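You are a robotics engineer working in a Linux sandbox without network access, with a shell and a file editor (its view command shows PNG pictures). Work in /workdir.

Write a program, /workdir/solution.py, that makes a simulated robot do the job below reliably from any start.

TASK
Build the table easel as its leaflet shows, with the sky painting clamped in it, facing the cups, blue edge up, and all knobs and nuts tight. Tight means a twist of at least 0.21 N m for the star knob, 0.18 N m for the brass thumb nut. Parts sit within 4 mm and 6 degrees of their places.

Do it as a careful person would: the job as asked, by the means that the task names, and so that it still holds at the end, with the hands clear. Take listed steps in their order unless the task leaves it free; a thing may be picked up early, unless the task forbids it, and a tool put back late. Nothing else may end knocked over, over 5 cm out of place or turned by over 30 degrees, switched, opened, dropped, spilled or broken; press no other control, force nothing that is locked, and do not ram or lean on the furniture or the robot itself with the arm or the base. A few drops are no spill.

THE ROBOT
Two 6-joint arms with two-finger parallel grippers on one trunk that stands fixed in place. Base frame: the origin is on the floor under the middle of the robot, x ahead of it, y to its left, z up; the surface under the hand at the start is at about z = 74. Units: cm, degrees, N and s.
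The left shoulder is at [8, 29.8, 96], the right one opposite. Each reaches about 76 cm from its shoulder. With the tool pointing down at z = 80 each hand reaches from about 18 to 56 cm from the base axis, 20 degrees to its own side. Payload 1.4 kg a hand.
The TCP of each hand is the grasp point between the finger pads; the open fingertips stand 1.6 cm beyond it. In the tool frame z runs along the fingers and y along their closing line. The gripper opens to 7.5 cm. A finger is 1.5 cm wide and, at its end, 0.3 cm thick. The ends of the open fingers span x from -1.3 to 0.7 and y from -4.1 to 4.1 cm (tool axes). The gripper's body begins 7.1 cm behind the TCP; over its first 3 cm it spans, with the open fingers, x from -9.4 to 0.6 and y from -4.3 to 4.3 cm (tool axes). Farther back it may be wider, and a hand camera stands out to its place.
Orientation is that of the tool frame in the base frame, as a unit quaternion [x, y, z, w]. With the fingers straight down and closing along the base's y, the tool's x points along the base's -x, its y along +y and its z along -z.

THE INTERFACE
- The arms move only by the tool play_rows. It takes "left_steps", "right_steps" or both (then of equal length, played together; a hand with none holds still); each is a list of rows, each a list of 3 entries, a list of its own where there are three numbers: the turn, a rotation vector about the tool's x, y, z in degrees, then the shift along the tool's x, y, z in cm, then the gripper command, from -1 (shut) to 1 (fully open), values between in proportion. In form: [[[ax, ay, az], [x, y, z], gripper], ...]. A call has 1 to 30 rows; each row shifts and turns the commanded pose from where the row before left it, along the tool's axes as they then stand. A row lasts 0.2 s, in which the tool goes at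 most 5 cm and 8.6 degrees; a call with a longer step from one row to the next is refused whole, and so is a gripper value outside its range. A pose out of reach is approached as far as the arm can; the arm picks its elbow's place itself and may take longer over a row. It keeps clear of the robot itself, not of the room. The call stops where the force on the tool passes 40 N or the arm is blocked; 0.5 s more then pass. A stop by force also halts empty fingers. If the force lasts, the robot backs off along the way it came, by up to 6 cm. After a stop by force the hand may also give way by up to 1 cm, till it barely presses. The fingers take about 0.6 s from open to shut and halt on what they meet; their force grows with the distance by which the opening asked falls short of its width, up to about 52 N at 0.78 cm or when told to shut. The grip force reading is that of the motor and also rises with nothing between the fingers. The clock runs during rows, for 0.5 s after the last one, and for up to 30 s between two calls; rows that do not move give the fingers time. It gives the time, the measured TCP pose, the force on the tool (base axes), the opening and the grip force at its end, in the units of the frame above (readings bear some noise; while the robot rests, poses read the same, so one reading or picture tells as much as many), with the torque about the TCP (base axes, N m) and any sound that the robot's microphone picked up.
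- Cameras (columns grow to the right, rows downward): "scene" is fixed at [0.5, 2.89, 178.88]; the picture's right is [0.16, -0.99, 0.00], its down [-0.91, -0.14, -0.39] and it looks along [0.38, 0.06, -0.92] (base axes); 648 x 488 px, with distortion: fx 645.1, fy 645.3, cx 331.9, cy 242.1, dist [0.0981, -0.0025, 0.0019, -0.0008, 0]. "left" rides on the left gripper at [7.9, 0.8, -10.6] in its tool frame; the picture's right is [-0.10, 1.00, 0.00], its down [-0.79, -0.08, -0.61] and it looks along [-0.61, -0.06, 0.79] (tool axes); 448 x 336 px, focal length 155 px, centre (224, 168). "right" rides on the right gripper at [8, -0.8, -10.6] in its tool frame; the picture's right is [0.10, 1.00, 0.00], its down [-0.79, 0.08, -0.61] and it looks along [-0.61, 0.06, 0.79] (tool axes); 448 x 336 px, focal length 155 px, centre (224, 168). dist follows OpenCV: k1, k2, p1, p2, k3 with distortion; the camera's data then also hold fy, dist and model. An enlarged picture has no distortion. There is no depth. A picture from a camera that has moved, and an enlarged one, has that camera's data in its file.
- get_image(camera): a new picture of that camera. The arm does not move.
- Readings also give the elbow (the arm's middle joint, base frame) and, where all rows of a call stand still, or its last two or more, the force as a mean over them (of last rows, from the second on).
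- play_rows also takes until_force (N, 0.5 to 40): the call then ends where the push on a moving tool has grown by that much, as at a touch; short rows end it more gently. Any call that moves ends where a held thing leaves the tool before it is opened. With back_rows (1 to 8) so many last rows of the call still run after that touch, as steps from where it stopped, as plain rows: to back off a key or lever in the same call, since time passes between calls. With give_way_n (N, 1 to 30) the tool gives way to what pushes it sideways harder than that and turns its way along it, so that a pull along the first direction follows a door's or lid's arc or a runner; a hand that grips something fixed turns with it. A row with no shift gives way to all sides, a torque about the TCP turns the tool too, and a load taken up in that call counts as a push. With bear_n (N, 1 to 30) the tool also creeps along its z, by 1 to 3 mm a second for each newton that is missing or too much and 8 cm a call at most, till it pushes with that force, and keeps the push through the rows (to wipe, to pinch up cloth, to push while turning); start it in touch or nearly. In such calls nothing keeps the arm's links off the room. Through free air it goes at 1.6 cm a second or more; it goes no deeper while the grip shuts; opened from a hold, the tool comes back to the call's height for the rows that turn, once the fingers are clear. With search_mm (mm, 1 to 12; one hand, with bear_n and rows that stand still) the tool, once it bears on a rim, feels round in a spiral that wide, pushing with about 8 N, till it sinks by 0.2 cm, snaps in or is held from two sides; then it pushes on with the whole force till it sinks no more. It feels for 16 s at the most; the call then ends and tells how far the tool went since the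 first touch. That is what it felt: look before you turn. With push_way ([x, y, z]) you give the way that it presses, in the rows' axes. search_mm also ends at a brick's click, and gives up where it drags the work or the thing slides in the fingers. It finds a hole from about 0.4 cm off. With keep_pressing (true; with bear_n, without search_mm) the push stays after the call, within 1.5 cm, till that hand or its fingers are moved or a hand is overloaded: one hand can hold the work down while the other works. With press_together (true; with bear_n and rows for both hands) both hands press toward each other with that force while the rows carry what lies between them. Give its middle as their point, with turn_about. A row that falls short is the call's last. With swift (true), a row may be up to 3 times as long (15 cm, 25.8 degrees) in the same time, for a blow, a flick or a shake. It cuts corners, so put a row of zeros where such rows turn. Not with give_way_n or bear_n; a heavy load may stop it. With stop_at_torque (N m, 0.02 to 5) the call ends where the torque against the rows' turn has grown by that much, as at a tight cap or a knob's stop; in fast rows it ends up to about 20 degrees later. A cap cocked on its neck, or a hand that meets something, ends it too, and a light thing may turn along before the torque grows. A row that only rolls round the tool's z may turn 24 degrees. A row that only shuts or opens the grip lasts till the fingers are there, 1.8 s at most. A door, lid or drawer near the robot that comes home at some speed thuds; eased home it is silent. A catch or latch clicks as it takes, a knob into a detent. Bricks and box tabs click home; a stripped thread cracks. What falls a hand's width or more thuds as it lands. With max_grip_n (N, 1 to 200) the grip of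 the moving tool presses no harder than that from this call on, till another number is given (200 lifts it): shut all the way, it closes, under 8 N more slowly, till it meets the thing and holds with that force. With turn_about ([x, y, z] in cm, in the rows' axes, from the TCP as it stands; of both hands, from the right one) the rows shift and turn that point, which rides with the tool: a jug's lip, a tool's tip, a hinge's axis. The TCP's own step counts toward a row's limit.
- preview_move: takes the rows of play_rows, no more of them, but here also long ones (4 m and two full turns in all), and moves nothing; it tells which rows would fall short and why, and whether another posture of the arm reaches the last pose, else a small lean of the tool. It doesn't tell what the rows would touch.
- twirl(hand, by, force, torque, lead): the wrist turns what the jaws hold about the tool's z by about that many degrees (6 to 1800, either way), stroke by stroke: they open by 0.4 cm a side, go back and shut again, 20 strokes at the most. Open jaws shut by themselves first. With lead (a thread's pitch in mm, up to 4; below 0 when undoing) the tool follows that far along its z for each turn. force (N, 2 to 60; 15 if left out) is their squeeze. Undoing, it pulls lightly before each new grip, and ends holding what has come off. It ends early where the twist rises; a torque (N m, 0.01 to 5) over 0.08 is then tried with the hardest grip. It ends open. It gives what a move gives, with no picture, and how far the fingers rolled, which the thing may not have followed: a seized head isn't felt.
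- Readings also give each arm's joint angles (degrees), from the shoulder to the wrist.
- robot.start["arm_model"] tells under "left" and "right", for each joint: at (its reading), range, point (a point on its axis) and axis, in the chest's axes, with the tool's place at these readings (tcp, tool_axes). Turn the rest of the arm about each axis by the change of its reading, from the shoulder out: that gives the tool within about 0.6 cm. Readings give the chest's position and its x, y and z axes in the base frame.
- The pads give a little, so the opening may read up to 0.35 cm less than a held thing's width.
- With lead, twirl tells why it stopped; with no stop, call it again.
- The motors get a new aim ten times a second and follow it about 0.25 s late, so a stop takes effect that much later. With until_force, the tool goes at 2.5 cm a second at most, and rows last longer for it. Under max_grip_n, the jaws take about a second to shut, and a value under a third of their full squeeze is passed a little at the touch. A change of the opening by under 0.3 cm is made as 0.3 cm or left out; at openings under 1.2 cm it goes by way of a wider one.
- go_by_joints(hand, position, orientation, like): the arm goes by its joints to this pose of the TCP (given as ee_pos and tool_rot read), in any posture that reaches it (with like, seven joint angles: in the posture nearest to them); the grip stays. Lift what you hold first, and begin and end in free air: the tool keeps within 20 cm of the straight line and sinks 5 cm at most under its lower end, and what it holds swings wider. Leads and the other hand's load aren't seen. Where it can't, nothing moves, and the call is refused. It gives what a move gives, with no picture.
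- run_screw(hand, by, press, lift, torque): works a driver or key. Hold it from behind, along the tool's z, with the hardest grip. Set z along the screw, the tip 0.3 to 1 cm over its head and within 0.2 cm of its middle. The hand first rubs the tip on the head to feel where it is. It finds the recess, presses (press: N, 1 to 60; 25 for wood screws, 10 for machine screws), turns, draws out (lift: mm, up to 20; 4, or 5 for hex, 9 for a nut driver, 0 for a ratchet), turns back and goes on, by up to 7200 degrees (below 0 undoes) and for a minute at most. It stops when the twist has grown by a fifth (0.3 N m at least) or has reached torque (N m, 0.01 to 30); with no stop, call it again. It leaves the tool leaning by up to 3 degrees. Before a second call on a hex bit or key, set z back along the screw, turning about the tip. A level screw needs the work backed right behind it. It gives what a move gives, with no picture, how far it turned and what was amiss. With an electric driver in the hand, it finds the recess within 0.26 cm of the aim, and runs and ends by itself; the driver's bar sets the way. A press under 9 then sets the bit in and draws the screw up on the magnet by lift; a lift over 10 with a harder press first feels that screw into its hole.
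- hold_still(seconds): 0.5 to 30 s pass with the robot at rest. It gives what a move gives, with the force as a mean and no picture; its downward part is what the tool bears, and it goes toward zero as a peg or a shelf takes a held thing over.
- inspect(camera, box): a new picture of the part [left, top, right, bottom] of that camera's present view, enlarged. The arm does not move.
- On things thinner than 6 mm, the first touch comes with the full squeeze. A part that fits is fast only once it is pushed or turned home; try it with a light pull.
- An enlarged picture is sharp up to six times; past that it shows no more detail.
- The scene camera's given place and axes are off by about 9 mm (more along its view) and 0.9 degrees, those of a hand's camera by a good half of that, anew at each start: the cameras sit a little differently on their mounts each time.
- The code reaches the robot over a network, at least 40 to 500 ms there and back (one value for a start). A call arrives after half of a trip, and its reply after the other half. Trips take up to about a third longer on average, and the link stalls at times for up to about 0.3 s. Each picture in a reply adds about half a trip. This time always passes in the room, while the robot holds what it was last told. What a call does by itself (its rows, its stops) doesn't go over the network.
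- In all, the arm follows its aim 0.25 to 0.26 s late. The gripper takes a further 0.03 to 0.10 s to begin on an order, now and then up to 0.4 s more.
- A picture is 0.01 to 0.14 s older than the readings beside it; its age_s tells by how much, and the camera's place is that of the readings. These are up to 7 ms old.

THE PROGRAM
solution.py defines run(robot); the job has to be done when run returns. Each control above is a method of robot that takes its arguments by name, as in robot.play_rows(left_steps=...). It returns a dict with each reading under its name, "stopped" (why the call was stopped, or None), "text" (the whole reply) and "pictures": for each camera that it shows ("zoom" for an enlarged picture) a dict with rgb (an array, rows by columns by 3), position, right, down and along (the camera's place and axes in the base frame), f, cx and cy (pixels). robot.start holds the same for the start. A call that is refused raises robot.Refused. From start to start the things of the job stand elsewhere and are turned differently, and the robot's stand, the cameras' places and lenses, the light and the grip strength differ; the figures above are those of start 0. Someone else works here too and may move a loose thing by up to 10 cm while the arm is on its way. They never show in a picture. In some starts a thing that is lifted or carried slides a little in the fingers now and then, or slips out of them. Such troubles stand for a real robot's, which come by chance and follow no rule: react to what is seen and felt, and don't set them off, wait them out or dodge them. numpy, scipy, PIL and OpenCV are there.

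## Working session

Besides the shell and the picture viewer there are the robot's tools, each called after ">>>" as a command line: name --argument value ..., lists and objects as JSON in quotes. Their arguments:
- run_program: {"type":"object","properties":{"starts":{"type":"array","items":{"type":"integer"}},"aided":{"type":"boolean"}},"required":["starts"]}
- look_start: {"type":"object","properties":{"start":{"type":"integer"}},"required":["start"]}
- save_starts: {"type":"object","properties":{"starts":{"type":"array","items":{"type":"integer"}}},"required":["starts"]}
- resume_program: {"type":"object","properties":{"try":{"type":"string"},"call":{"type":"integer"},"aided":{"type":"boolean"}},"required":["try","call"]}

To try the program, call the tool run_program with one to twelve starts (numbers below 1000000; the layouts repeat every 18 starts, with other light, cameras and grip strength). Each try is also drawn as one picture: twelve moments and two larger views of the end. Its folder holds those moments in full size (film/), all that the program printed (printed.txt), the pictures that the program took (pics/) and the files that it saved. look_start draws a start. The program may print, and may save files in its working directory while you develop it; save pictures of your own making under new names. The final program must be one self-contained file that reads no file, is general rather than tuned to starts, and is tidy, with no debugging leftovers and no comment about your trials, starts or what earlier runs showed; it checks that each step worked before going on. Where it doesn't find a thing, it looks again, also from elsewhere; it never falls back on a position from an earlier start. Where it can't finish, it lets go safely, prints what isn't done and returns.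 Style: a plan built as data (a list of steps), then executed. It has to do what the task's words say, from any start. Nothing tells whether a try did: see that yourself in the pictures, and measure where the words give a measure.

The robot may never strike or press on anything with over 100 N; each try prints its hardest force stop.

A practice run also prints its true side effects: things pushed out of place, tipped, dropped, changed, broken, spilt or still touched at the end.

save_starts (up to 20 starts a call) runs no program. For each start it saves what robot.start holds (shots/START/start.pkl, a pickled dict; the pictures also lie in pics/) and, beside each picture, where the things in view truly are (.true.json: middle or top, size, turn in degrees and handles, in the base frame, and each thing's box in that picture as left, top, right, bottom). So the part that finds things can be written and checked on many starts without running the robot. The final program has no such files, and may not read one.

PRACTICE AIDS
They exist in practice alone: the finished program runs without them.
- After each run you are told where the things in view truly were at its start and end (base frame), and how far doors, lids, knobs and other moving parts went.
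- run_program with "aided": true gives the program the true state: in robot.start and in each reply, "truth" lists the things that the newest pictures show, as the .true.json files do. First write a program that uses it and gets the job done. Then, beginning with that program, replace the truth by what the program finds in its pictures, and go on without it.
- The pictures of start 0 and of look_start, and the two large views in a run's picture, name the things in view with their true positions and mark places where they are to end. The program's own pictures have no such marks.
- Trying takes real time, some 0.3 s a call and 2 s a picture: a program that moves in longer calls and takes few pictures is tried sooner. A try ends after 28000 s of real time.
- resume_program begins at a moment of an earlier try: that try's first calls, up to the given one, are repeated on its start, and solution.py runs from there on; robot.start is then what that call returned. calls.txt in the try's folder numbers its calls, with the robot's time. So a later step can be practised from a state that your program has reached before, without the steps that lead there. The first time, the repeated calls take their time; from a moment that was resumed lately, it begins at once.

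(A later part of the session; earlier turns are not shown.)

```bash
cd /workdir && cat src/h_shop.py src/i_scout.py
```

```text
# ---------------------------------------------------------------- the robot and what it knows

class Trouble(Exception):
    """A step did not go as it should."""


class Lost(Trouble):
    """A thing is not where it should be."""

    def __init__(self, body):
        super().__init__("the %s is not where it was" % body.kind)
        self.body = body


TREMOR = np.array([0.45, 0.45, 0.55, 0.7, 0.7, 0.7])
LYING = play((0, 0, 1), (1, 1, 0))
IN_HAND = play((0.6, 1.5, 0.6), (0.15, 0.06, 0.15))


def read_pose(reply, side):
    return pose(Rotation.from_quat(reply[side + "_tool_rot"]).as_matrix(), reply[side + "_ee_pos"])


def row(A, B, grip):
    step = untwist(inv(A) @ B)
    return [np.degrees(step[:3]).round(4).tolist(), step[3:].round(4).tolist(), grip]


def pooled(shares):
    """The support of some bodies taken together; where they are out of sight, nothing speaks against them."""
    each = np.array(list(shares.values()))
    return (each[:, 0] @ each[:, 1] + 4) / (each[:, 1].sum() + 4)


def is_small(part):
    return np.ptp(part.shape.corners, axis=0).max() < 6


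def reach_of(body, margin=0.6):
    """The corners of a box round the body."""
    lo, hi = body.bounds()
    return box_corners(lo - margin, hi + margin)


def paced(poses, cm, degrees):
    """Rows' poses along a finely given way, with a gentle start and end."""
    lengths = np.cumsum([0] + [max(far / cm, angle / degrees, 1e-6) for far, angle in map(gap_between, poses, poses[1:])])
    n = math.ceil(lengths[-1] + 2) if lengths[-1] > 1 else 1
    speeds = np.minimum(np.minimum(np.arange(n) + 1, n - np.arange(n)) / 3, 1)
    marks = np.interp(np.cumsum(speeds) / speeds.sum() * lengths[-1], lengths, np.arange(len(poses)))
    return [blend(poses[k], poses[k + 1], m - k) for m in marks for k in [min(int(m), len(poses) - 2)]]


class Shop:
    """Moves the arms, takes pictures and keeps the model of the table in step with them."""

    def __init__(self, robot):
        start = robot.start
        self.robot, self.rng, self.doubt = robot, np.random.default_rng(0), Doubt()
        self.things, self.fixtures = [], [Body("robot", STAND, np.eye(4))]
        self.lenses, self.scene = start["pictures"], Body("camera", None, np.eye(4))
        self.arms = [Arm(side, inv(read_pose(start, side)) @ picture_pose(self.lenses[side])) for side in SIDE]
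        self.distrust()
        self.read(start)
        for arm in self.arms:
            arm.aim = arm.reading

    def distrust(self):
        """Forget what has been learnt about the errors of the arms and cameras."""
        self.scene.local, self.fixtures[0].local = picture_pose(self.lenses["scene"]), np.eye(4)
        self.doubt.reset(self.scene, play(0.7, 0.8))
        self.doubt.reset(self.fixtures[0], play((0, 0, 0.3), (0.4, 0.2, 0.1)))
        for arm in self.arms:
            arm.camera.local, arm.errors[:] = arm.mount, 0
            self.doubt.reset(arm, np.eye(ERRORS))
            self.doubt.reset(arm.camera, play(0.35, 0.4))

    def read(self, reply):
        for arm in self.arms:
            far, angle = gap_between(arm.reading, read_pose(reply, arm.side))
            arm.reading, arm.gap = read_pose(reply, arm.side), reply[arm.side + "_finger_gap"]
            self.doubt.fade(arm, math.exp(-far / 25 - angle / 50 - (0.06 if far > 0.03 else 0)))
            arm.update()
        self.reply = reply
        return reply

    def other(self, arm):
        return self.arms[1 - self.arms.index(arm)]

    def obstacles(self, arm, but=()):
        things = [thing for thing in self.things if arm.load not in thing.chain() and thing not in but]
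        return things + self.fixtures + self.other(arm).bodies()

    # -- moving

    def play(self, arm, aims, **options):
        """Play rows through these commanded poses; tells why they stopped, if they did."""
        for k in range(0, len(aims), 30):
            some = aims[k:k + 30]
            rows = [row(A, B, arm.grip) for A, B in zip([arm.aim] + some, some)]
            reply = self.read(self.robot.play_rows(**{arm.side + "_steps": rows}, **options))
            arm.aim = arm.reading if reply["stopped"] else some[-1]
            note("play", arm.side, len(rows), options, reply)
            if arm.load and arm.grip == -1 and arm.gap < arm.grasp.width - 0.8:
                raise Lost(self.disown(arm))
            if reply["stopped"]:
                return reply["stopped"]
        return None

    def disown(self, arm):
        """The load has left the fingers: it is taken to lie below them till it is found."""
        part, arm.load = arm.load, None
        part.attach(None)
        part.local = shift(z=TABLE - part.bounds()[0][2]) @ part.local
        self.doubt.reset(part, LYING)
        return part

    def reading_for(self, arm, T):
        q = arm.joints_for(T)
        if slack(q) < -0.5:
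            raise Trouble("a pose is out of the %s arm's reach" % arm.side)
        return forward(arm.side, q)

    def glide(self, arm, T, cm=1.0, degrees=4.0, **options):
        """Move the tool straight to T."""
        way = [arm.aim] + line_of(arm.aim, self.reading_for(arm, T), 50, 50)
        return self.play(arm, paced(way, cm, degrees), **options)

    def shaken(self, arm, aims, sizes):
        """The aims with a tremor of the joints laid over them, which undoes their friction."""
        return [forward(arm.side, inverse(arm.side, aim) + (-1) ** k * size * TREMOR) for k, (aim, size) in enumerate(zip(aims, sizes))]

    def settle(self, arm, T, cm=1.0, close=0.07, lag=2.0):
        """Move the tool straight to T through free air, and make up for what it falls short, unless that is over the lag."""
        start = arm.aim
        for trust in (1.0, 0.7, 0.6):
            goal = self.reading_for(arm, T)
            aims = paced([arm.aim, goal], cm, 4.0) + self.shaken(arm, [goal] * 9, np.linspace(1, 0, 9))
            if self.play(arm, aims) or gap_between(arm.aim, arm.reading)[0] > lag:
                self.play(arm, paced([arm.aim, start], cm, 4.0))
                raise Trouble("the %s hand was stopped" % arm.side)
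            arm.aim = blend(arm.aim, arm.reading, trust)
            far, angle = gap_between(arm.tool.T, T)
            if far < close and angle < 6 * close:
                return
        if far > 0.5:
            raise Trouble("the %s hand falls short" % arm.side)

    def travel(self, arm, T):
        """Bring the tool to T round all that is in the way."""
        goal = inverse(arm.side, self.reading_for(arm, T))
        way = next(filter(None, (find_way(arm, goal, self.obstacles(arm), self.rng, margin) for margin in (1.8, 1.1))), None)
        if way is None:
            raise Trouble("there is no free way for the %s arm" % arm.side)
        arm.aim, arm.watching, arm.travelled, aims = arm.reading, False, True, []
        for a, b in zip(way, way[1:]):
            poses = [forward(arm.side, q) for q in [a] + between(a, b, 1.5)]
            aims += paced(poses, *((3.5, 7.5) if arm.load is None else (2.5, 6.0)))
        if self.play(arm, aims) or gap_between(arm.reading, arm.aim)[0] > 3:
            raise Trouble("the %s arm was held up on its way" % arm.side)

    def open(self, arm, gap):
        arm.grip = float(np.clip(gap / 3.75 - 1, -1, 1))
        self.play(arm, [arm.aim])

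    def shut(self, arm, force):
        arm.grip = -1.0
        self.play(arm, [arm.aim], max_grip_n=force)

    # -- looking

    def shoot(self, arm=None, around=None):
        """A picture of an arm's camera or of the scene camera; an enlarged one of the points around, if given."""
        name, camera = (arm.side, arm.camera) if arm else ("scene", self.scene)
        if around is None:
            return View(self.robot.get_image(camera=name)["pictures"][name], camera)
        lens = self.lenses[name]
        size = np.array(lens["rgb"].shape[1::-1])
        Q = apply(inv(camera.T), around)
        U = np.clip(Q[:, :2] / np.maximum(Q[:, 2:], 1) * lens["f"] + (lens["cx"], lens["cy"]), 0, size)
        half = size / 2 * np.clip(((np.ptp(U, axis=0) + 16) / size).max(), 0.22, 1)
        middle = np.clip((U.min(0) + U.max(0)) / 2, half, size - half)
        box = np.r_[middle - half, middle + half].round().astype(int).tolist()
        return View(self.robot.inspect(camera=name, box=box)["pictures"]["zoom"], camera)

    def screens(self):
        return self.things + self.fixtures[:1] + [body for arm in self.arms for body in arm.bodies()]

    def supports(self, views, bodies, across=False):
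        """For each body, the share of its visible edge that the views confirm, and how many points that is."""
        screens, shares = self.screens(), {}
        for body in bodies:
            each = np.array([view.support(body, screens, across) for view in views])
            shares[body] = (each[:, 0] @ each[:, 1] / max(1, each[:, 1].sum()), int(each[:, 1].sum()))
        return shares

    def study(self, views, marks):
        """Bring the model into line with what these pictures show of the marks. Returns the supports of those in view."""
        arms = [arm for arm in self.arms if any(view.camera is arm.camera for view in views)]
        screens = self.screens()
        targets = [mark for mark in marks if any(len(view.visible(mark, screens)[0]) >= 8 for view in views)]
        for attempt in range(2):
            nodes = {node for body in targets + [view.camera for view in views] for node in body.chain()}
            bodies = [key for key in self.doubt.spans if key in nodes]
            free, gain = self.doubt.freedom(bodies, [arm for arm in self.arms if arm in arms or arm.tool in nodes])
            before = {body: body.local for body in free}
            a, spread = fit(views, targets, free, screens, rng=self.rng)
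            if attempt == 0:
                shares = self.supports(views, targets)
            for body, local in before.items():
                body.local = local
            good = [body for body in targets if shares[body][0] > 0.4]
            if len(good) == len(targets) or attempt == 1:
                self.doubt.accept(gain, a, spread)
            if len(good) in (0, len(targets)):
                break
            targets = good
        for view in views:
            view.charts = {}
        note("study", views, shares, self)
        return shares

    def confirmed(self, views, body):
        """The support of a body; for a long one, that of its cross edges where this is less, as when it has slid."""
        share = self.supports(views, [body])[body]
        cross = share if is_small(body) else self.supports(views, [body], True)[body]
        return min((part * count + 4) / (count + 4) for part, count in (share, cross))

    def look(self, arm, around=None, needed=None, whole=True, afar=None):
        """Study the hand's view, and the parts of it and of a second camera's that show the points around and afar.

        The needed thing and the load are sought more widely where they don't show. Returns the pictures."""
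        def seek(body, doubt, support, gain):
            before, mark = support(), self.doubt.mark()
            if before < 0.55:
                self.doubt.widen(body, doubt)
                self.study(views, marks)
                if support() < before + gain:
                    self.doubt.rewind(mark)
                note("seek", body.kind, before, support())

        def showing(body):
            return pooled(self.supports(views, [thing for thing in self.things if body in thing.chain()]))

        for thing in self.things:
            if thing.parent is None:
                self.doubt.widen(thing, LYING * (0.1, 0.03, 0.03))
        self.doubt.widen(self.scene, play(0.02, 0.03))
        carried, arm.travelled = arm.load and arm.travelled, False
        if carried:
            self.doubt.widen(arm.load, IN_HAND)
        views = [self.shoot(arm)] if whole else []
        second = self.other(arm) if self.other(arm).watching else None
        views += [self.shoot(camera, P) for camera, P in ((arm, around), (second, afar)) if P is not None]
        marks = self.things + arm.fingers * (arm.load is None)
        shares = self.study(views, marks)
        if needed and afar is None and not any(needed in body.chain() for body in shares):
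            views.append(self.shoot(None, reach_of(needed, 6)))
            self.study(views, marks)
        if needed:
            seek(needed, LYING * (5, 1.2, 1.2), lambda: showing(needed), 0.03)
        if arm.load:
            seek(arm.load, 4 * IN_HAND, lambda: self.confirmed(views, arm.load) if carried else showing(arm.load), 0.15)
        if needed and showing(needed) < 0.45:
            raise Lost(needed)
        return views


# ---------------------------------------------------------------- taking stock of the table

TILES = [box_corners((x, y, TABLE), (x + 32, y + 35, TABLE + 4)) for x in (13, 45) for y in (-45, -10, 25)]
TOURS = ((((31, 45, 96), 0, -10), ((33, 30, 95), -75, 5), ((42, 22, 97), -10, 15), ((31, 3, 95), 60, -10), ((38, 2, 96), -40, 10)),
         (((32, 38, 98), 60, 0), ((45, 38, 100), -30, 20), ((31, 16, 97), -80, -10), ((46, 8, 100), -15, 20), ((30, 20, 96), 0, -12)))
WATCHES = np.array([tool_at((0, 0, 0), yaw, pitch) for yaw in range(-150, 151, 15) for pitch in (-25, -10, 5, 20)])
GAZES = unit([(0, -0.55, 1), (-0.6, -0.4, 1), (0.6, -0.4, 1)])
KIT = ("base", "beam", "ledge", "clamp", "upright", "upright", "rail", "painting", "cup", "cup", "knob", "knob", "nut", "nut", "peg", "peg")
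SURE, LIKELY = 0.8, 0.62


class Scout(Shop):
    """Finds the parts, and finds them again when they have been moved."""

    def __init__(self, robot):
        super().__init__(robot)
        self.parts = [Body(kind, SHAPES[kind], np.eye(4)) for kind in KIT]
        self.base, self.clutter, self.unmoved = self.parts[0], None, set()
        self.parts[KIT.index("painting")].perch = HOLDER

    def park(self, arm):
        home = forward(arm.side, (90 * SIDE[arm.side], 0, 82, 75, 0, 0))
        if gap_between(arm.reading, home)[0] > 8:
            self.travel(arm, home)

    def watch(self, arm, point):
        """Post the other hand where its camera sees the point from another side than this arm's does, if it can."""
        other, eye = self.other(arm), arm.camera.T[:3, 3]
        rays = WATCHES[:, :3, :3] @ other.camera.local[:3, :3] @ GAZES.T
        posts = [(abs(ray @ unit(point - eye)) + far / 50, shift(*(point - far * ray - T[:3, :3] @ other.camera.local[:3, 3])) @ T)
                 for T, some in zip(WATCHES, rays) for ray in some.T for far in (20, 25, 31, 38)]
        costs = np.array([cost for cost, _ in posts]) + strain(other, np.array([[T] for _, T in posts])) / 25
        round_about = point + 1.4 * np.array([X, Y, -X, -Y, Z]) + 0.3 * Z
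        screens = [body for body in self.obstacles(other, [arm.load]) if isinstance(body.shape, Shape)]
        for k in np.argsort(costs)[:min(400, np.isfinite(costs).sum())]:
            T, q = posts[k][1], other.joints_for(posts[k][1], 1)
            eye = (T @ other.camera.local)[:3, 3]
            if slack(q) > 3 and other.room([q], other.gap, self.obstacles(other), floor=TABLE + 1) > 2.7 and sum(np.any(
                    [body.shape.hides(apply(inv(body.T), eye), apply(inv(body.T), round_about), 0.05) for body in screens], 0)) < 2:
                note("watch", round(costs[k], 2), fmt(T), eye - point)
                self.travel(other, T)
                self.look(other)
                other.watching = True
                return

    def search(self, parts, sights, least, doubt):
        """Search the sights for those of the parts that are not known, and tell whether any was found."""
        known, failed = len(self.things), set()
        for part in parts:
            if part not in self.things and part.kind not in failed:
                merit = find(part, [], sights, self.things, self.rng)
                note("find", part.kind, round(float(merit), 2), fmt(part.T))
                if merit < least:
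                    failed.add(part.kind)
                else:
                    self.things.append(part)
                    self.doubt.reset(part, doubt)
        return len(self.things) > known

    def keep(self, views, marks=()):
        self.study(views, self.things + list(marks))
        return [Sight(view, [body for body in self.screens() if body.kind in ("robot", "lens")]) for view in views]

    def tour(self, stations):
        """Pictures of the table from the scene camera and from above; yields those of each place."""
        for arm in self.arms:
            self.park(arm)
        yield [self.shoot(None, tile) for tile in TILES]
        for arm in self.arms:
            k = SIDE[arm.side]
            for (x, y, z), yaw, pitch in stations if arm.load is None else ():
                T = tool_at((x, k * y, z), k * yaw, pitch)
                q = arm.joints_for(T)
                if slack(q) > 1 and arm.room([q], arm.gap, self.obstacles(arm)) > 2.2:
                    self.travel(arm, T)
                    yield [self.shoot(arm)]
            self.park(arm)

    def review(self, album):
        """Go through the pictures again, to learn the robot's errors afresh from all that is known by now."""
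        now, sights = self.reply, []
        self.distrust()
        for thing in self.things:
            self.doubt.reset(thing, LYING * (1, 0.3, 0.3))
        self.doubt.widen_together({thing: play(0, (2, 2, 0)) for thing in self.things})
        for arm in self.arms:
            self.study([view for _, views in album for view in views if view.camera is arm.camera], arm.fingers)
        for reply, views in album:
            self.read(reply)
            self.study(views, self.things)
        for reply, views in album:
            self.read(reply)
            sights += self.keep(views, self.fixtures[:1])
        self.read(now)
        return sights

    def survey(self):
        """Find all the parts, and map what else is on the table."""
        album = []
        for stations in TOURS:
            for views in self.tour(stations):
                album.append((self.reply, views))
                if self.search(self.parts[:8], self.keep(views), 0.92, LYING * (3, 2, 2)):
                    self.study(views, self.things)
            sights, self.things = self.review(album), []
            for least in (SURE, LIKELY):
                if self.search(self.parts, sights, least, LYING):
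                    sights = self.review(album)
            if len(self.things) == len(self.parts):
                self.clutter = Clutter(sights, self.things)
                self.fixtures[1:] = [Body("clutter", self.clutter, np.eye(4))]
                return
        raise Trouble("not found: " + ", ".join(part.kind for part in self.parts if part not in self.things))

    def find_again(self, body):
        """Look for a thing that has been moved, from more and more places."""
        was, sights = body.local, []
        riders = [thing for thing in self.things if body in thing.chain()[1:]]
        others = [thing for thing in self.things if body not in thing.chain() and thing.chain()[-1].kind != "tool"]
        for stations, least in zip(TOURS, (SURE, LIKELY)):
            for views in self.tour(stations):
                sights += self.keep(views)
                merit = find(body, riders, sights, others, self.rng, was)
                note("again", body.kind, round(float(merit), 2), fmt(body.T), fmt(was))
                if merit > least:
                    if gap_between(was, body.local)[0] < 0.6:
                        self.unmoved.add(body)
                    return self.doubt.reset(body, LYING * (1.5, 0.5, 0.5))
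                body.local = was
        raise Trouble("the %s is nowhere to be seen" % body.kind)
```

```bash
cd /workdir && cat src/j_grasp.py src/z_run.py
```

```text
# ---------------------------------------------------------------- choosing how to hold a part

class Grasp:
    """The tool in a part's axes, the part's width between the pads, the opening to come with, and a cost."""

    def __init__(self, pose, width, opening, cost):
        self.pose, self.width, self.opening, self.cost = pose, width, opening, cost


def pinch(point, pitch, level, depth=0.7):
    """The tool with the point between its pads, depth beyond the TCP, raised or lowered till the fingers reach the level."""
    G = tool_at(point, 0, pitch) @ shift(-0.1, 0, -depth)
    return shift(z=level - apply(G, FINGERS[1].corners)[:, 2].min()) @ G


def across(width, opening, places, level, pitches, extra=0):
    """Grasps across a part that lies along x, from both of its ends' sides; the first place and pitch are the best."""
    return [Grasp(turn(Z, yaw) @ pinch((x, 0, 0), pitch, level), width, opening,
                  extra + abs(x - places[0]) / 4 + abs(pitch - pitches[0]) / 30)
            for yaw in (0, 180) for x in places for pitch in pitches]


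def about(width, opening, level, pitches, extra=0):
    """Grasps of a round part; the first pitch is the best."""
    return [Grasp(pinch((0, 0, 0), pitch, level), width, opening, extra + abs(pitch - pitches[0]) / 20) for pitch in pitches]


def moved(T, grasps):
    return [Grasp(T @ g.pose, g.width, g.opening, g.cost) for g in grasps]


def turns(step):
    return np.array([turn(Z, angle) for angle in range(0, 360, step)])


ROUND, TWO_WAYS, ONE_WAY = turns(15), turns(180), turns(360)
LAID = turn(X, 90) @ turn(Z, 90)
BY_SOCKET = [Grasp(shift(x=k * 8.97) @ turn(Z, 90) @ pinch((0.02, 0, 0), pitch, BEAM - 0.8 - pitch / 60, 1.4), 6.07, 7.5, 3 - pitch / 5)
             for k in (-1, 1) for pitch in (-10, -14, -18, -24)]
Handling = collections.namedtuple("Handling", "turns squeeze grasps")
HANDLING = {
    "base": Handling(ONE_WAY, 200, moved(shift(0, STUD_Y, BOARD), across(4, 5.6, (0,), 0.6, (0, 15, -15, 30)))),
    "beam": Handling(TWO_WAYS, 200, across(4, 5.0, (0,), 1.4, (0, 15, 30, -15))[:4] + BY_SOCKET),
    "knob": Handling(ROUND, 200, about(3.05, 4.4, 0.25, (0, 15, 30, 45, -15))),
    "upright": Handling(TWO_WAYS, 200, [Grasp(LAID @ pinch((z, 0, 0), pitch, -0.55), 1.8, 2.6, abs(z - 9) / 3 + abs(pitch + 20) / 15)
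                                       for z in (9, 11, 13) for pitch in (-30, -20, -12, 0)]),
    "peg": Handling(ROUND, 200, about(1.4, 2.8, 3.05, (-30, -42, -20, -10, 0, 15, 30, 45))),
    "ledge": Handling(ONE_WAY, 200, across(5.6, 6.8, (-8.9,), 0.2, (47, 43, 51)) + across(5.6, 6.8, (0, -4), 0.3, (0, 20, -20))),
    "painting": Handling(ONE_WAY, 30, across(1.8, 3.4, (0, -4), 11.2, (20, 32, 45)) + across(1.8, 3.4, (-7.5,), 11.0, (45, 60, 75), 2)),
    "clamp": Handling(ONE_WAY, 200, across(5.8, 7.0, (0, -3, -5.5, 3), 0.3, (15, 0, 30, 45))),
    "rail": Handling(TWO_WAYS, 200, across(2.4, 3.8, (0, -2.5, 2.5, -5, 5), 0.2, (15, 0, 30, 45))[:20]),
    "nut": Handling(ROUND, 200, about(2.6, 4.0, 0.3, (25, 35, 45, 12, 0, -15))),
    "cup": Handling(ROUND, 25, about(4.2, 5.8, 1.6, (30, 42, 50, 15, 0, -15, -30))),
}
NUDGE, YIELDING = 0.9, ("beam", "upright", "ledge", "clamp", "rail", "knob", "nut", "cup")
LIFT = np.array([shift(z=height) for height in (4.5, 2, 0)])


def over(part, height):
    """The offset from which a hand comes down on a part: at a slant, close to the robot's stand."""
    return shift(0.3 * height * (part.bounds()[0][0] < FRONT + 1.5), 0, height)


class Option(collections.namedtuple("Option", "cost arm grasp pose")):
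    """A part at a pose, held by an arm with a grasp."""

    def room(self, obstacles):
        qs = [self.arm.joints_for(lift @ self.pose @ self.grasp.pose, 1) for lift in LIFT[::2]]
        return self.arm.room(qs, self.grasp.opening, obstacles, floor=0, own=False)


def strain(arm, tools):
    """How hard runs of tool poses (along the last axis but two) are on the arm; infinite where it can't do them."""
    q = inverse(arm.side, tools)
    lens = (tools @ arm.camera.local[:, 3])[..., :3]
    barred = (STAND.distance(lens.reshape(-1, 3)).reshape(lens.shape[:-1]) < 1.5) | (lens[..., 2] < TABLE + 1.2)
    least = np.where(barred, -1, slack(q)).min(-1)
    return np.where(least < 0, np.inf, np.maximum(0, 30 - least) ** 2 / 120 + np.abs(q[..., -1, 4:]) @ (1 / 90, 1 / 200))


def ease(arm, held, kind, poses, offsets):
    """The cost of this grasp for each of the part's poses and each of its like turns, obstacles aside."""
    return strain(arm, offsets @ (poses[..., None, :, :] @ HANDLING[kind].turns @ held.pose)[..., None, :, :])


def only_nudges(arm, qs, gap, obstacles):
    """Whether the fingertips go free, so that their sloping backs at most edge a loose part aside."""
    firm = [body for body in obstacles if body.parent or body.kind not in YIELDING]
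    tips = np.vstack([cloud[cloud[:, 2] > 0.8] + (0, way * gap / 2, 0) for way, cloud in FINGER_CLOUDS.items()])
    tips = np.vstack([apply(arm.tool_of(links(arm.side, q)), tips) for q in qs])
    return clearance(tips, obstacles, floor=0) > 0.15 and arm.room(qs, gap, firm, floor=TABLE - 0.6) > 0


def screened(eye, point, obstacles):
    """Whether a part hides what lies round the point from the eye."""
    point = point + 1.2 * unit(eye - point)
    near = [body for body in obstacles if body.kind in HANDLING and np.linalg.norm(body.T[:3, 3] - point) < 25]
    return any(body.shape.hides(apply(inv(body.T), eye), apply(inv(body.T), [point]), -0.3)[0] for body in near)


def best_turn(arm, held, kind, T, offsets, obstacles):
    """The best of the like turns of a part at T for this grasp, with the hand going through the offsets."""
    best, costs = Option(math.inf, arm, held, None), ease(arm, held, kind, T, offsets)
    for k in np.argsort(costs):
        if costs[k] >= best.cost:
            break
        qs = [arm.joints_for(offset @ T @ HANDLING[kind].turns[k] @ held.pose, 1) for offset in offsets]
        if slack(np.array(qs)).min() < 2:
            continue
        room = arm.room(qs[-1:], held.opening, obstacles, floor=TABLE - 0.6)
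        if room > -NUDGE:
            room = min(room, arm.room(qs[:-1], held.opening, obstacles, floor=TABLE - 0.6))
        cost = costs[k] + 4 * max(0, 0.7 - room)
        if cost < best.cost and HANDLING[kind].turns is ROUND:
            eye = (offsets[-2] @ T @ ROUND[k] @ held.pose @ arm.camera.local)[:3, 3]
            cost += 6 * screened(eye, apply(T, (0, 0, SHAPES[kind].corners[:, 2].max())), obstacles)
        if cost < best.cost and (room > 0 or room > -NUDGE and only_nudges(arm, qs, held.opening, obstacles)):
            best = Option(cost, arm, held, T @ HANDLING[kind].turns[k])
    return best


def options(arms, kind, T, offsets, obstacles):
    """For each arm and grasp that can serve, the best way to hold a part at T."""
    found = (best_turn(arm, held, kind, T, offsets, obstacles) for arm in arms for held in HANDLING[kind].grasps)
    return {(option.arm, option.grasp): option for option in found if option.pose is not None}


def best_pair(picks, puts):
    """The cost, pick and put of the best grasp that serves at both ends."""
    pairs = [(picks[key].cost + puts[key].cost + key[1].cost, picks[key], puts[key]) for key in picks if key in puts]
    return min(pairs, key=lambda pair: pair[0], default=(math.inf, None, None))


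FINGERTIP = Grasp(np.eye(4), 0, 0, 0)
TIPS = np.array([(0.68, 0, 1.55), (-0.35, 0, 1.4)])
TOUCHES = np.array([tool_at((0, 0, 0), yaw, pitch) @ turn(Z, roll) for yaw in range(-90, 91, 15)
                    for pitch in (-52, -40, -25, -12, 0, 20, 40, 52, 60, 70) for roll in (0, -60, 60, -90, 90)])


def hover(T, normal):
    return shift(*(1.5 * normal)) @ T @ shift(z=-2)


def best_touch(arms, points, normal, moves, obstacles, part=None, dent=0.4):
    """The option for setting shut fingertips on one of these points and going through the moves, denting no part deeper."""
    tips = TIPS @ TOUCHES[:, :3, :3].transpose(0, 2, 1)
    tips = tips[np.arange(len(tips)), (tips @ normal).argmin(1)]
    tools = np.array([shift(*(point - tip)) @ R for point in points for R, tip in zip(TOUCHES, tips)])
    slants = np.degrees(np.arccos(np.clip(-tools[:, :3, 2] @ normal, -1, 1)))
    runs = np.stack([hover(tools, normal)] + [shift(*move) @ tools for move in moves] + [hover(shift(*moves[-1]) @ tools, normal)], 1)
    costs = np.array([strain(arm, runs) + np.where(slants < 66, slants / 15, np.inf) for arm in arms])
    for i, k in np.argwhere(np.isfinite(costs))[np.argsort(costs[np.isfinite(costs)])][:300]:
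        arm = arms[i]
        qs = np.array([arm.joints_for(T, 1) for T in runs[k]])
        if slack(qs).min() > 1.5 and arm.room(qs, 0, obstacles) > 0.2:
            if part is None or arm.room([arm.joints_for(shift(*(dent * normal)) @ tools[k])], 0, [part]) > 0:
                return Option(costs[i, k], arm, FINGERTIP, tools[k])
    return None


# ---------------------------------------------------------------- the plan

UPPER_WORKS = ["right upright", "left upright", "right peg", "left peg", "ledge", "painting", "top clamp", "head rail",
               "left nut", "right nut", "left cup", "right cup"]
PLAN = [
    ("survey",),
    ("mount", "foot beam"),
    ("mount", "left knob"), ("tighten", "left knob"),
    ("mount", "right knob"), ("tighten", "right knob"),
    ("gather",), ("face_easel", UPPER_WORKS), ("lay_ready", UPPER_WORKS),
    ("mount", "right upright"), ("mount", "left upright"),
    ("mount", "right peg"), ("mount", "left peg"),
    ("mount", "ledge"),
    ("mount", "painting"),
    ("mount", "top clamp"),
    ("mount", "head rail"),
    ("mount", "left nut"), ("tighten", "left nut"),
    ("mount", "right nut"), ("tighten", "right nut"),
    ("mount", "left cup"), ("mount", "right cup"),
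    ("stand_clear",),
]
TRIES = 5


def attempt(builder, step):
    """Carry out one step of the plan, with some new tries; returns what kept it from being done, if anything."""
    trouble = None
    for _ in range(TRIES):
        try:
            if isinstance(trouble, Lost):
                builder.find_again(trouble.body)
            getattr(builder, step[0])(*step[1:])
            return None
        except (Trouble, builder.robot.Refused) as error:
            trouble = error
            note("TROUBLE", step[0], error)
    return trouble


def run(robot):
    builder = begin(robot)
    for k, step in enumerate(PLAN):
        if not checkpoint(builder, k, step):
            continue
        trouble = attempt(builder, step)
        if trouble:
            print("Not done:", step, trouble)
            return
    print("done")
```

```bash
cd /workdir && cat src/k_carry.py
```

```text
# ---------------------------------------------------------------- picking up, carrying and putting down

RELAY = {kind: 11.0 for kind in HANDLING} | {"peg": 15.0, "painting": 20.0}
HOOK, ARMS_LENGTH = 0.45, 64.5
FIRM = Body("table", None, np.eye(4))
APRON = Shape().box(both(14), (-10, 8), (0, 30))


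def close_up(part):
    """What to enlarge when looking at a part: nothing for a big one."""
    return reach_of(part) if is_small(part) else None


def ghost(kind, T):
    """A part where it is yet to come."""
    return Body(kind, SHAPES[kind], T, FIRM)


class Carrier(Scout):
    """Moves the parts about on the table."""

    def __init__(self, robot):
        super().__init__(robot)
        self.misses = collections.Counter()

    def fixed_things(self, but=()):
        return [thing for thing in self.things if thing not in but and thing.chain()[-1].kind != "tool"] + self.fixtures

    def loose(self, kind):
        return [thing for thing in self.things if thing.kind == kind and thing.parent is None]

    def picks(self, part, obstacles):
        """The ways to take hold of a part, or the one way in which it is held."""
        for arm in self.arms:
            if arm.load is part:
                return {(arm, arm.grasp): Option(0.0, arm, arm.grasp, None)}
        offsets = np.array([over(part, lift[2, 3]) for lift in LIFT])
        found = options(self.arms, part.kind, part.T, offsets, [body for body in obstacles if part not in body.chain()])
        return {key: option._replace(cost=option.cost + 2.5 * self.misses[part, key] ** 2) for key, option in found.items()}

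    def free_spots(self, part, poses, obstacles, margin):
        """Which of the poses keep the part on the table and leave the margin between it and the obstacles."""
        P = ((poses[:, None, :3, :3] @ part.shape.cloud(2.0)[:, :, None])[..., 0] + poses[:, None, :3, 3]).reshape(-1, 3)
        return ((distances(P, obstacles) > margin) & self.clutter.bears(P)).reshape(len(poses), -1).all(1)

    def plan_relay(self, part, puts, now, then, spared=(), stand=None):
        """The cost, pick and put of a move on the table after which the part can be taken with a grasp of puts.

        It is to be out of the way of the spared options, and of the easel where that stands or is to stand."""
        now, then = ([body for body in bodies if body is not part] for bodies in (now, then))
        picks, best = self.picks(part, now), (math.inf, None, None)
        if not picks or not puts:
            return best
        yaws = range(0, 360 // len(HANDLING[part.kind].turns), 15)
        spots = np.array([on_table(x, y, yaw) @ REST[part.kind] for x in range(21, 58, 3) for y in range(-39, 52, 3) for yaw in yaws])
        ends = []
        for found in (picks, puts):
            keys = sorted(found, key=lambda key: found[key].cost + key[1].cost)
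            keys = [key for arm in self.arms for key in [key for key in keys if key[0] is arm][:4]]
            ends.append((keys, np.array([found[key].cost + key[1].cost + ease(*key, part.kind, spots, LIFT[::2]).min(1) for key in keys])))
        costs = ends[0][1].min(0) + ends[1][1].min(0) + np.linalg.norm(spots[:, :3, 3] - part.T[:3, 3], axis=1) / 40
        order = np.argsort(costs)[:np.isfinite(costs).sum()]
        if len(order):
            apron = Body("room", APRON, self.base.T if stand is None else stand)
            order = order[self.free_spots(part, spots[order], list({*now, *then, apron}), 2.2)]
        order = (k for k in order[:600] if all(option.room([ghost(part.kind, spots[k])]) > 1.5 for option in spared))
        for k in itertools.islice(order, 80):
            if costs[k] > best[0] - 1:
                break
            give, take = (keys[each[:, k].argmin()] for keys, each in ends)
            put = best_turn(*give, part.kind, spots[k], LIFT, now)
            cost = picks[give].cost + give[1].cost + put.cost + puts[take].cost + take[1].cost
            if cost < best[0]:
                best = min(best, (cost + best_turn(*take, part.kind, spots[k], LIFT, then).cost, picks[give], put), key=lambda item: item[0])
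        return best

    def clasp(self, arm, part, held):
        self.shut(arm, HANDLING[part.kind].squeeze)
        if abs(arm.gap - held.width + 0.1) > 0.45:
            self.open(arm, held.opening)
            self.withdraw(arm)
            raise Trouble("the fingers did not close on the %s" % part.kind)
        part.parent, part.local, part.perch, arm.load, arm.grasp = arm.tool, inv(held.pose), 0.0, part, held
        self.doubt.reset(part, IN_HAND)

    def release(self, arm, parent, T, doubt):
        part = arm.load
        self.open(arm, min(arm.grasp.opening, arm.grasp.width + 1.3))
        arm.load, part.parent = None, parent
        part.place(T)
        self.doubt.reset(part, doubt)

    def withdraw(self, arm, far=4.0):
        """Draw the open hand off along the freest line."""
        T, best = arm.tool.T, (-math.inf, None)
        for way in (Z, -T[:3, 2], unit(Z - T[:3, 2]), -unit(T[:3, 2] * (1, 1, 0))):
            qs = np.array([arm.joints_for(shift(*(way * d)) @ T, 1) for d in np.linspace(0, far, 5)[1:]])
            if slack(qs).min() > 0:
                rooms = [arm.room([q], arm.gap, self.obstacles(arm), floor=TABLE - 1) for q in qs]
                best = max(best, (min(rooms) + 0.2 * rooms[-1], tuple(way)))
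        if best[1] is None or self.glide(arm, shift(*(far * np.array(best[1]))) @ T):
            raise Trouble("the %s hand can't draw back" % arm.side)

    def spread(self, arm, gap):
        """Make an arm ready for work, with the fingers set to this gap where they meet nothing."""
        for _ in range(3):
            if min(arm.room([arm.q], width, self.obstacles(arm)) for width in np.linspace(arm.gap, gap, 4)) < 0.7:
                self.withdraw(arm, 2.5)
        self.park(self.other(arm))
        before = arm.gap
        self.open(arm, gap)
        if abs(arm.gap - gap) > 0.5:
            self.open(arm, before)
            self.withdraw(arm)
            raise Trouble("something is in the %s fingers' way" % arm.side)

    def close_in(self, arm, goal, look, close, looks=2):
        """Bring the tool to the pose that goal() tells, till a look confirms it."""
        for _ in range(looks):
            self.settle(arm, goal(), close=close)
            look()
            far, angle = gap_between(arm.tool.T, goal())
            note("align", fmt(inv(goal()) @ arm.tool.T))
            if far < close and angle < 6 * close:
                return
        self.settle(arm, goal(), close=close)

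    def eye_up(self, arm, part):
        """Look at a part that is to be picked up; one that seems to have been moved is to be sought properly."""
        before = part.T
        views = self.look(arm, close_up(part), part, afar=box_corners(*both(7, arm.tool.T[:3, 3])) if self.other(arm).watching else None)
        if gap_between(before, part.T)[0] > 1.2 or not (is_small(part) or part in self.unmoved or self.confirmed(views, part) > 0.62):
            raise Lost(part)

    def pick(self, part, option):
        arm, held = option.arm, option.grasp
        if arm.load is part:
            return
        G = inv(part.T) @ option.pose @ held.pose
        overhung = FRONT + 1.0 - part.bounds()[0][0] if (part.T @ G)[0, 3] < FRONT + 5 else 0
        try:
            self.spread(arm, held.opening)
            self.travel(arm, over(part, LIFT[0, 2, 3]) @ part.T @ G)
            if overhung > 0:
                self.watch(arm, (part.T @ G)[:3, 3])
            self.eye_up(arm, part)
            above = np.clip(part.bounds()[1][2] + 0.4 - apply(part.T @ G, TIPS)[:, 2].min(), 1.4, 3.0)
            self.close_in(arm, lambda: over(part, above) @ part.T @ G, lambda: self.eye_up(arm, part), 0.18, 1)
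            self.settle(arm, part.T @ G, 0.6, 0.12, 0.9 if held in BY_SOCKET else 0.65)
            self.clasp(arm, part, held)
        except Trouble as trouble:
            self.misses[part, (arm, held)] += not isinstance(trouble, Lost)
            raise
        if overhung > 0:
            self.glide(arm, shift(overhung, 0, 0.4) @ arm.tool.T, 0.5)
        self.glide(arm, LIFT[0] @ arm.tool.T)
        arm.travelled = True
        self.look(arm, close_up(part))
        self.park(self.other(arm))
        note("lifted", fmt(held.pose @ part.local))

    def feed(self, arm, goal, start, end, rows, wiggle=(0, 0, 0)):
        """Carry the held part from goal(start) to goal(end), trembling, and wiggled along its x and y and about its z."""
        steps = np.arange(1, rows + 1)
        sizes = np.minimum(1, np.minimum(steps, rows - steps) / 3)
        asides = wiggle * sizes[:, None] * np.sin(steps[:, None] * np.pi / (3, 7, 4))
        aims = [self.reading_for(arm, goal(start + (end - start) * min(1, k / (rows - 2))) @ shift(x, y) @ turn(Z, yaw) @ inv(arm.load.local))
                for k, (x, y, yaw) in zip(steps, asides)]
        return self.play(arm, self.shaken(arm, aims, 0.8 * sizes))

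    def put_down(self, arm, T):
        part = arm.load
        self.travel(arm, LIFT[0] @ T @ inv(part.local))
        self.close_in(arm, lambda: shift(z=1.0) @ T @ inv(part.local), lambda: self.look(arm, close_up(part)), 0.25)
        self.feed(arm, lambda height: shift(z=height) @ T, 1.0, -0.15, 8)
        self.release(arm, None, T, LYING * (1.5, 0.3, 0.3))
        self.withdraw(arm)
        self.look(arm, close_up(part), part)

    def shift_part(self, part, pick, put):
        note("shift", part.kind, pick.arm.side, HANDLING[part.kind].grasps.index(pick.grasp), fmt(put.pose))
        self.pick(part, pick)
        self.put_down(pick.arm, put.pose)

    def plan_stow(self, part, spared, stand=None):
        """The pick and put that take a part out of the way, to where it can be picked up again."""
        anyhow = {(arm, held): Option(0.0, arm, held, None) for arm in self.arms for held in HANDLING[part.kind].grasps}
        return self.plan_relay(part, anyhow, self.fixed_things(), self.fixed_things(), spared, stand)[1:]

    def make_way(self, part, wish, site):
        """Stow, off the site, one of the fewest loose parts without which wish(obstacles) has options; tells whether it did."""
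        def cheapest(but):
            return sorted(filter(None, wish(self.fixed_things(but + [part]))), key=lambda option: option.cost)[:2]

        blockers = [thing for thing in self.things if thing.parent is None and thing not in (part, self.base)]
        found = cheapest(blockers)
        if not found:
            return False
        for other in sorted(blockers, key=lambda thing: -np.linalg.norm((thing.T - part.T)[:3, 3])):
            fewer = [thing for thing in blockers if thing is not other]
            still = cheapest(fewer)
            if still:
                blockers, found = fewer, still
        for other in blockers:
            pick, put = self.plan_stow(other, found, site)
            if pick:
                self.shift_part(other, pick, put)
                return True
        return False

    def touch(self, part, option, normal, moves):
        """Set shut fingertips on a part, and move them by the steps given."""
        arm, T = option.arm, option.pose
        note("touch", part.kind, arm.side, fmt(T), np.round(moves, 1).tolist())
        G, root = inv(part.T) @ T, part.chain()[-1]
        self.spread(arm, 0.0)
        self.travel(arm, hover(T, normal))
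        self.look(arm, close_up(part), root)
        self.close_in(arm, lambda: shift(*(0.8 * normal)) @ part.T @ G, lambda: self.look(arm, close_up(part), root), 0.15, 1)
        T = part.T @ G
        for move in moves:
            self.glide(arm, shift(*move) @ T, 0.3)
        self.glide(arm, hover(arm.tool.T, normal))

    def plan_drag(self, part, others):
        """How a fingertip over its near edge can draw a part out from under the stand: the options in turn, and the move."""
        lo, hi = part.bounds()
        top, behind = np.r_[(lo + hi)[:2] / 2, hi[2] - HOOK], np.arange(0, 15, 0.1)
        firm = [body for body in others if body is not self.fixtures[0]]
        for way in (turn(Z, angle)[:3, 0] for angle in (0, 25, -25)):
            for far in (3, 4, 5.5):
                poses = np.array([shift(*(way * far * s)) @ part.T for s in (0.6, 0.9, 1.0)])
                if self.free_spots(part, poses, firm, 0.4).all() and options(self.arms, part.kind, poses[1], LIFT, others):
                    edge = behind[part.shape.distance(apply(inv(part.T), top - behind[:, None] * way)) < 0.01].max()
                    move, points = (far + 1) * way, [top - (edge + past) * way for past in (0.8, 1.2)]
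                    touch = best_touch(self.arms, points, Z, [0 * move, move], others, part, 0.1)
                    if touch:
                        return [touch, touch._replace(pose=shift(*move) @ touch.pose)], move
                    break
        return [], None

    def plan_sweep(self, part, others):
        """How the side of the held rail can sweep a small part toward a shoulder: the options in turn, and the move."""
        def remoteness(move):
            return max(ARMS_LENGTH, min(np.linalg.norm((part.T[:3, 3] + move - shoulder(arm.side))[:2]) for arm in self.arms))

        moves = sorted((turn(Z, angle)[:3, 0] * far for angle in range(80, 286, 5) for far in (5, 7, 9, 11)),
                       key=lambda move: remoteness(move) + np.linalg.norm(move) / 20)
        for bar in self.loose("rail") if is_small(part) else ():
            picks, rest = self.picks(bar, others + [part]), [body for body in others if body is not bar]
            # The map of the clutter errs on the safe side; to get a part away from it, the rail may start within its fringe.
            cramped = not self.free_spots(part, part.T[None], self.fixtures[1:], 3.4)[0]
            for start, gain in [(rest, 0.5)] + cramped * [([body for body in rest if body.kind != "clutter"], -0.5)]:
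                for move, end in itertools.product([move for move in moves if remoteness(move) < remoteness(0) - gain], (-5.2, 5.2)):
                    offsets = np.array([LIFT[0], np.eye(4), shift(*(3.5 * unit(move))), shift(*(move + 0.4 * unit(move)))])
                    T = on_table(*part.T[:2, 3], math.degrees(math.atan2(move[1], move[0])) + 90)
                    T = T @ shift(end, part.shape.corners[:, 0].max() + 1.6, 0.3)
                    if (self.free_spots(part, offsets[2:] @ part.T, others, 1.5).all() and self.free_spots(bar, T[None], start, 0.4).all()
                            and self.free_spots(bar, offsets[2:] @ T, rest, 0.4).all()):
                        _, pick, put = best_pair(picks, options(self.arms, "rail", T, offsets, rest))
                        if pick:
                            return [pick, put], offsets[-1, :3, 3]
        return [], None

    def sweep(self, part, pick, put, move):
        """Take the rail, sweep a part along with it, and lay the rail back."""
        def tool(offset):
            return shift(*offset) @ pose(put.pose[:3, :3], part.T[:3, 3] + beside) @ inv(bar.local)

        arm, bar, beside = pick.arm, self.loose("rail")[0], (put.pose - part.T)[:3, 3]
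        note("sweep", part.kind, arm.side, HANDLING["rail"].grasps.index(pick.grasp), fmt(put.pose), move.round(1))
        self.pick(bar, pick)
        self.travel(arm, tool(3 * Z + 4 * unit(beside - (beside @ unit(move)) * unit(move))))
        self.look(arm, reach_of(part, 5), part)
        self.close_in(arm, lambda: tool(1.7 * Z), lambda: self.look(arm, reach_of(part, 5), part), 0.15)
        self.settle(arm, tool(0 * Z), close=0.15)
        self.glide(arm, tool(move), 0.4)
        self.glide(arm, tool(0.93 * move + 4.5 * Z))
        self.shoved(part, move)
        self.put_down(arm, pick.pose)

    def shoved(self, part, move):
        part.local = shift(*(move - 0.6 * unit(move))) @ part.local
        self.doubt.reset(part, LYING * (8, 1.0, 1.0))

    def free_up(self, part):
        """Do something for a part that no hand can pick up: move another one aside, or draw it over the table."""
        plan, site = self.plan_drag if part.T[0, 3] < 40 else self.plan_sweep, on_table(*part.T[:2, 3], 90)
        steps, move = plan(part, self.fixed_things([part]))
        if steps and plan == self.plan_drag:
            self.touch(part, steps[0], Z, [0 * move, move])
            self.shoved(part, move)
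        elif steps:
            self.sweep(part, *steps, move)
        elif not (self.make_way(part, lambda others: self.picks(part, others).values(), site)
                  or self.make_way(part, lambda others: plan(part, others)[0], site)):
            raise Trouble("no hand can get at the %s" % part.kind)
        if steps:
            self.find_again(part)
```

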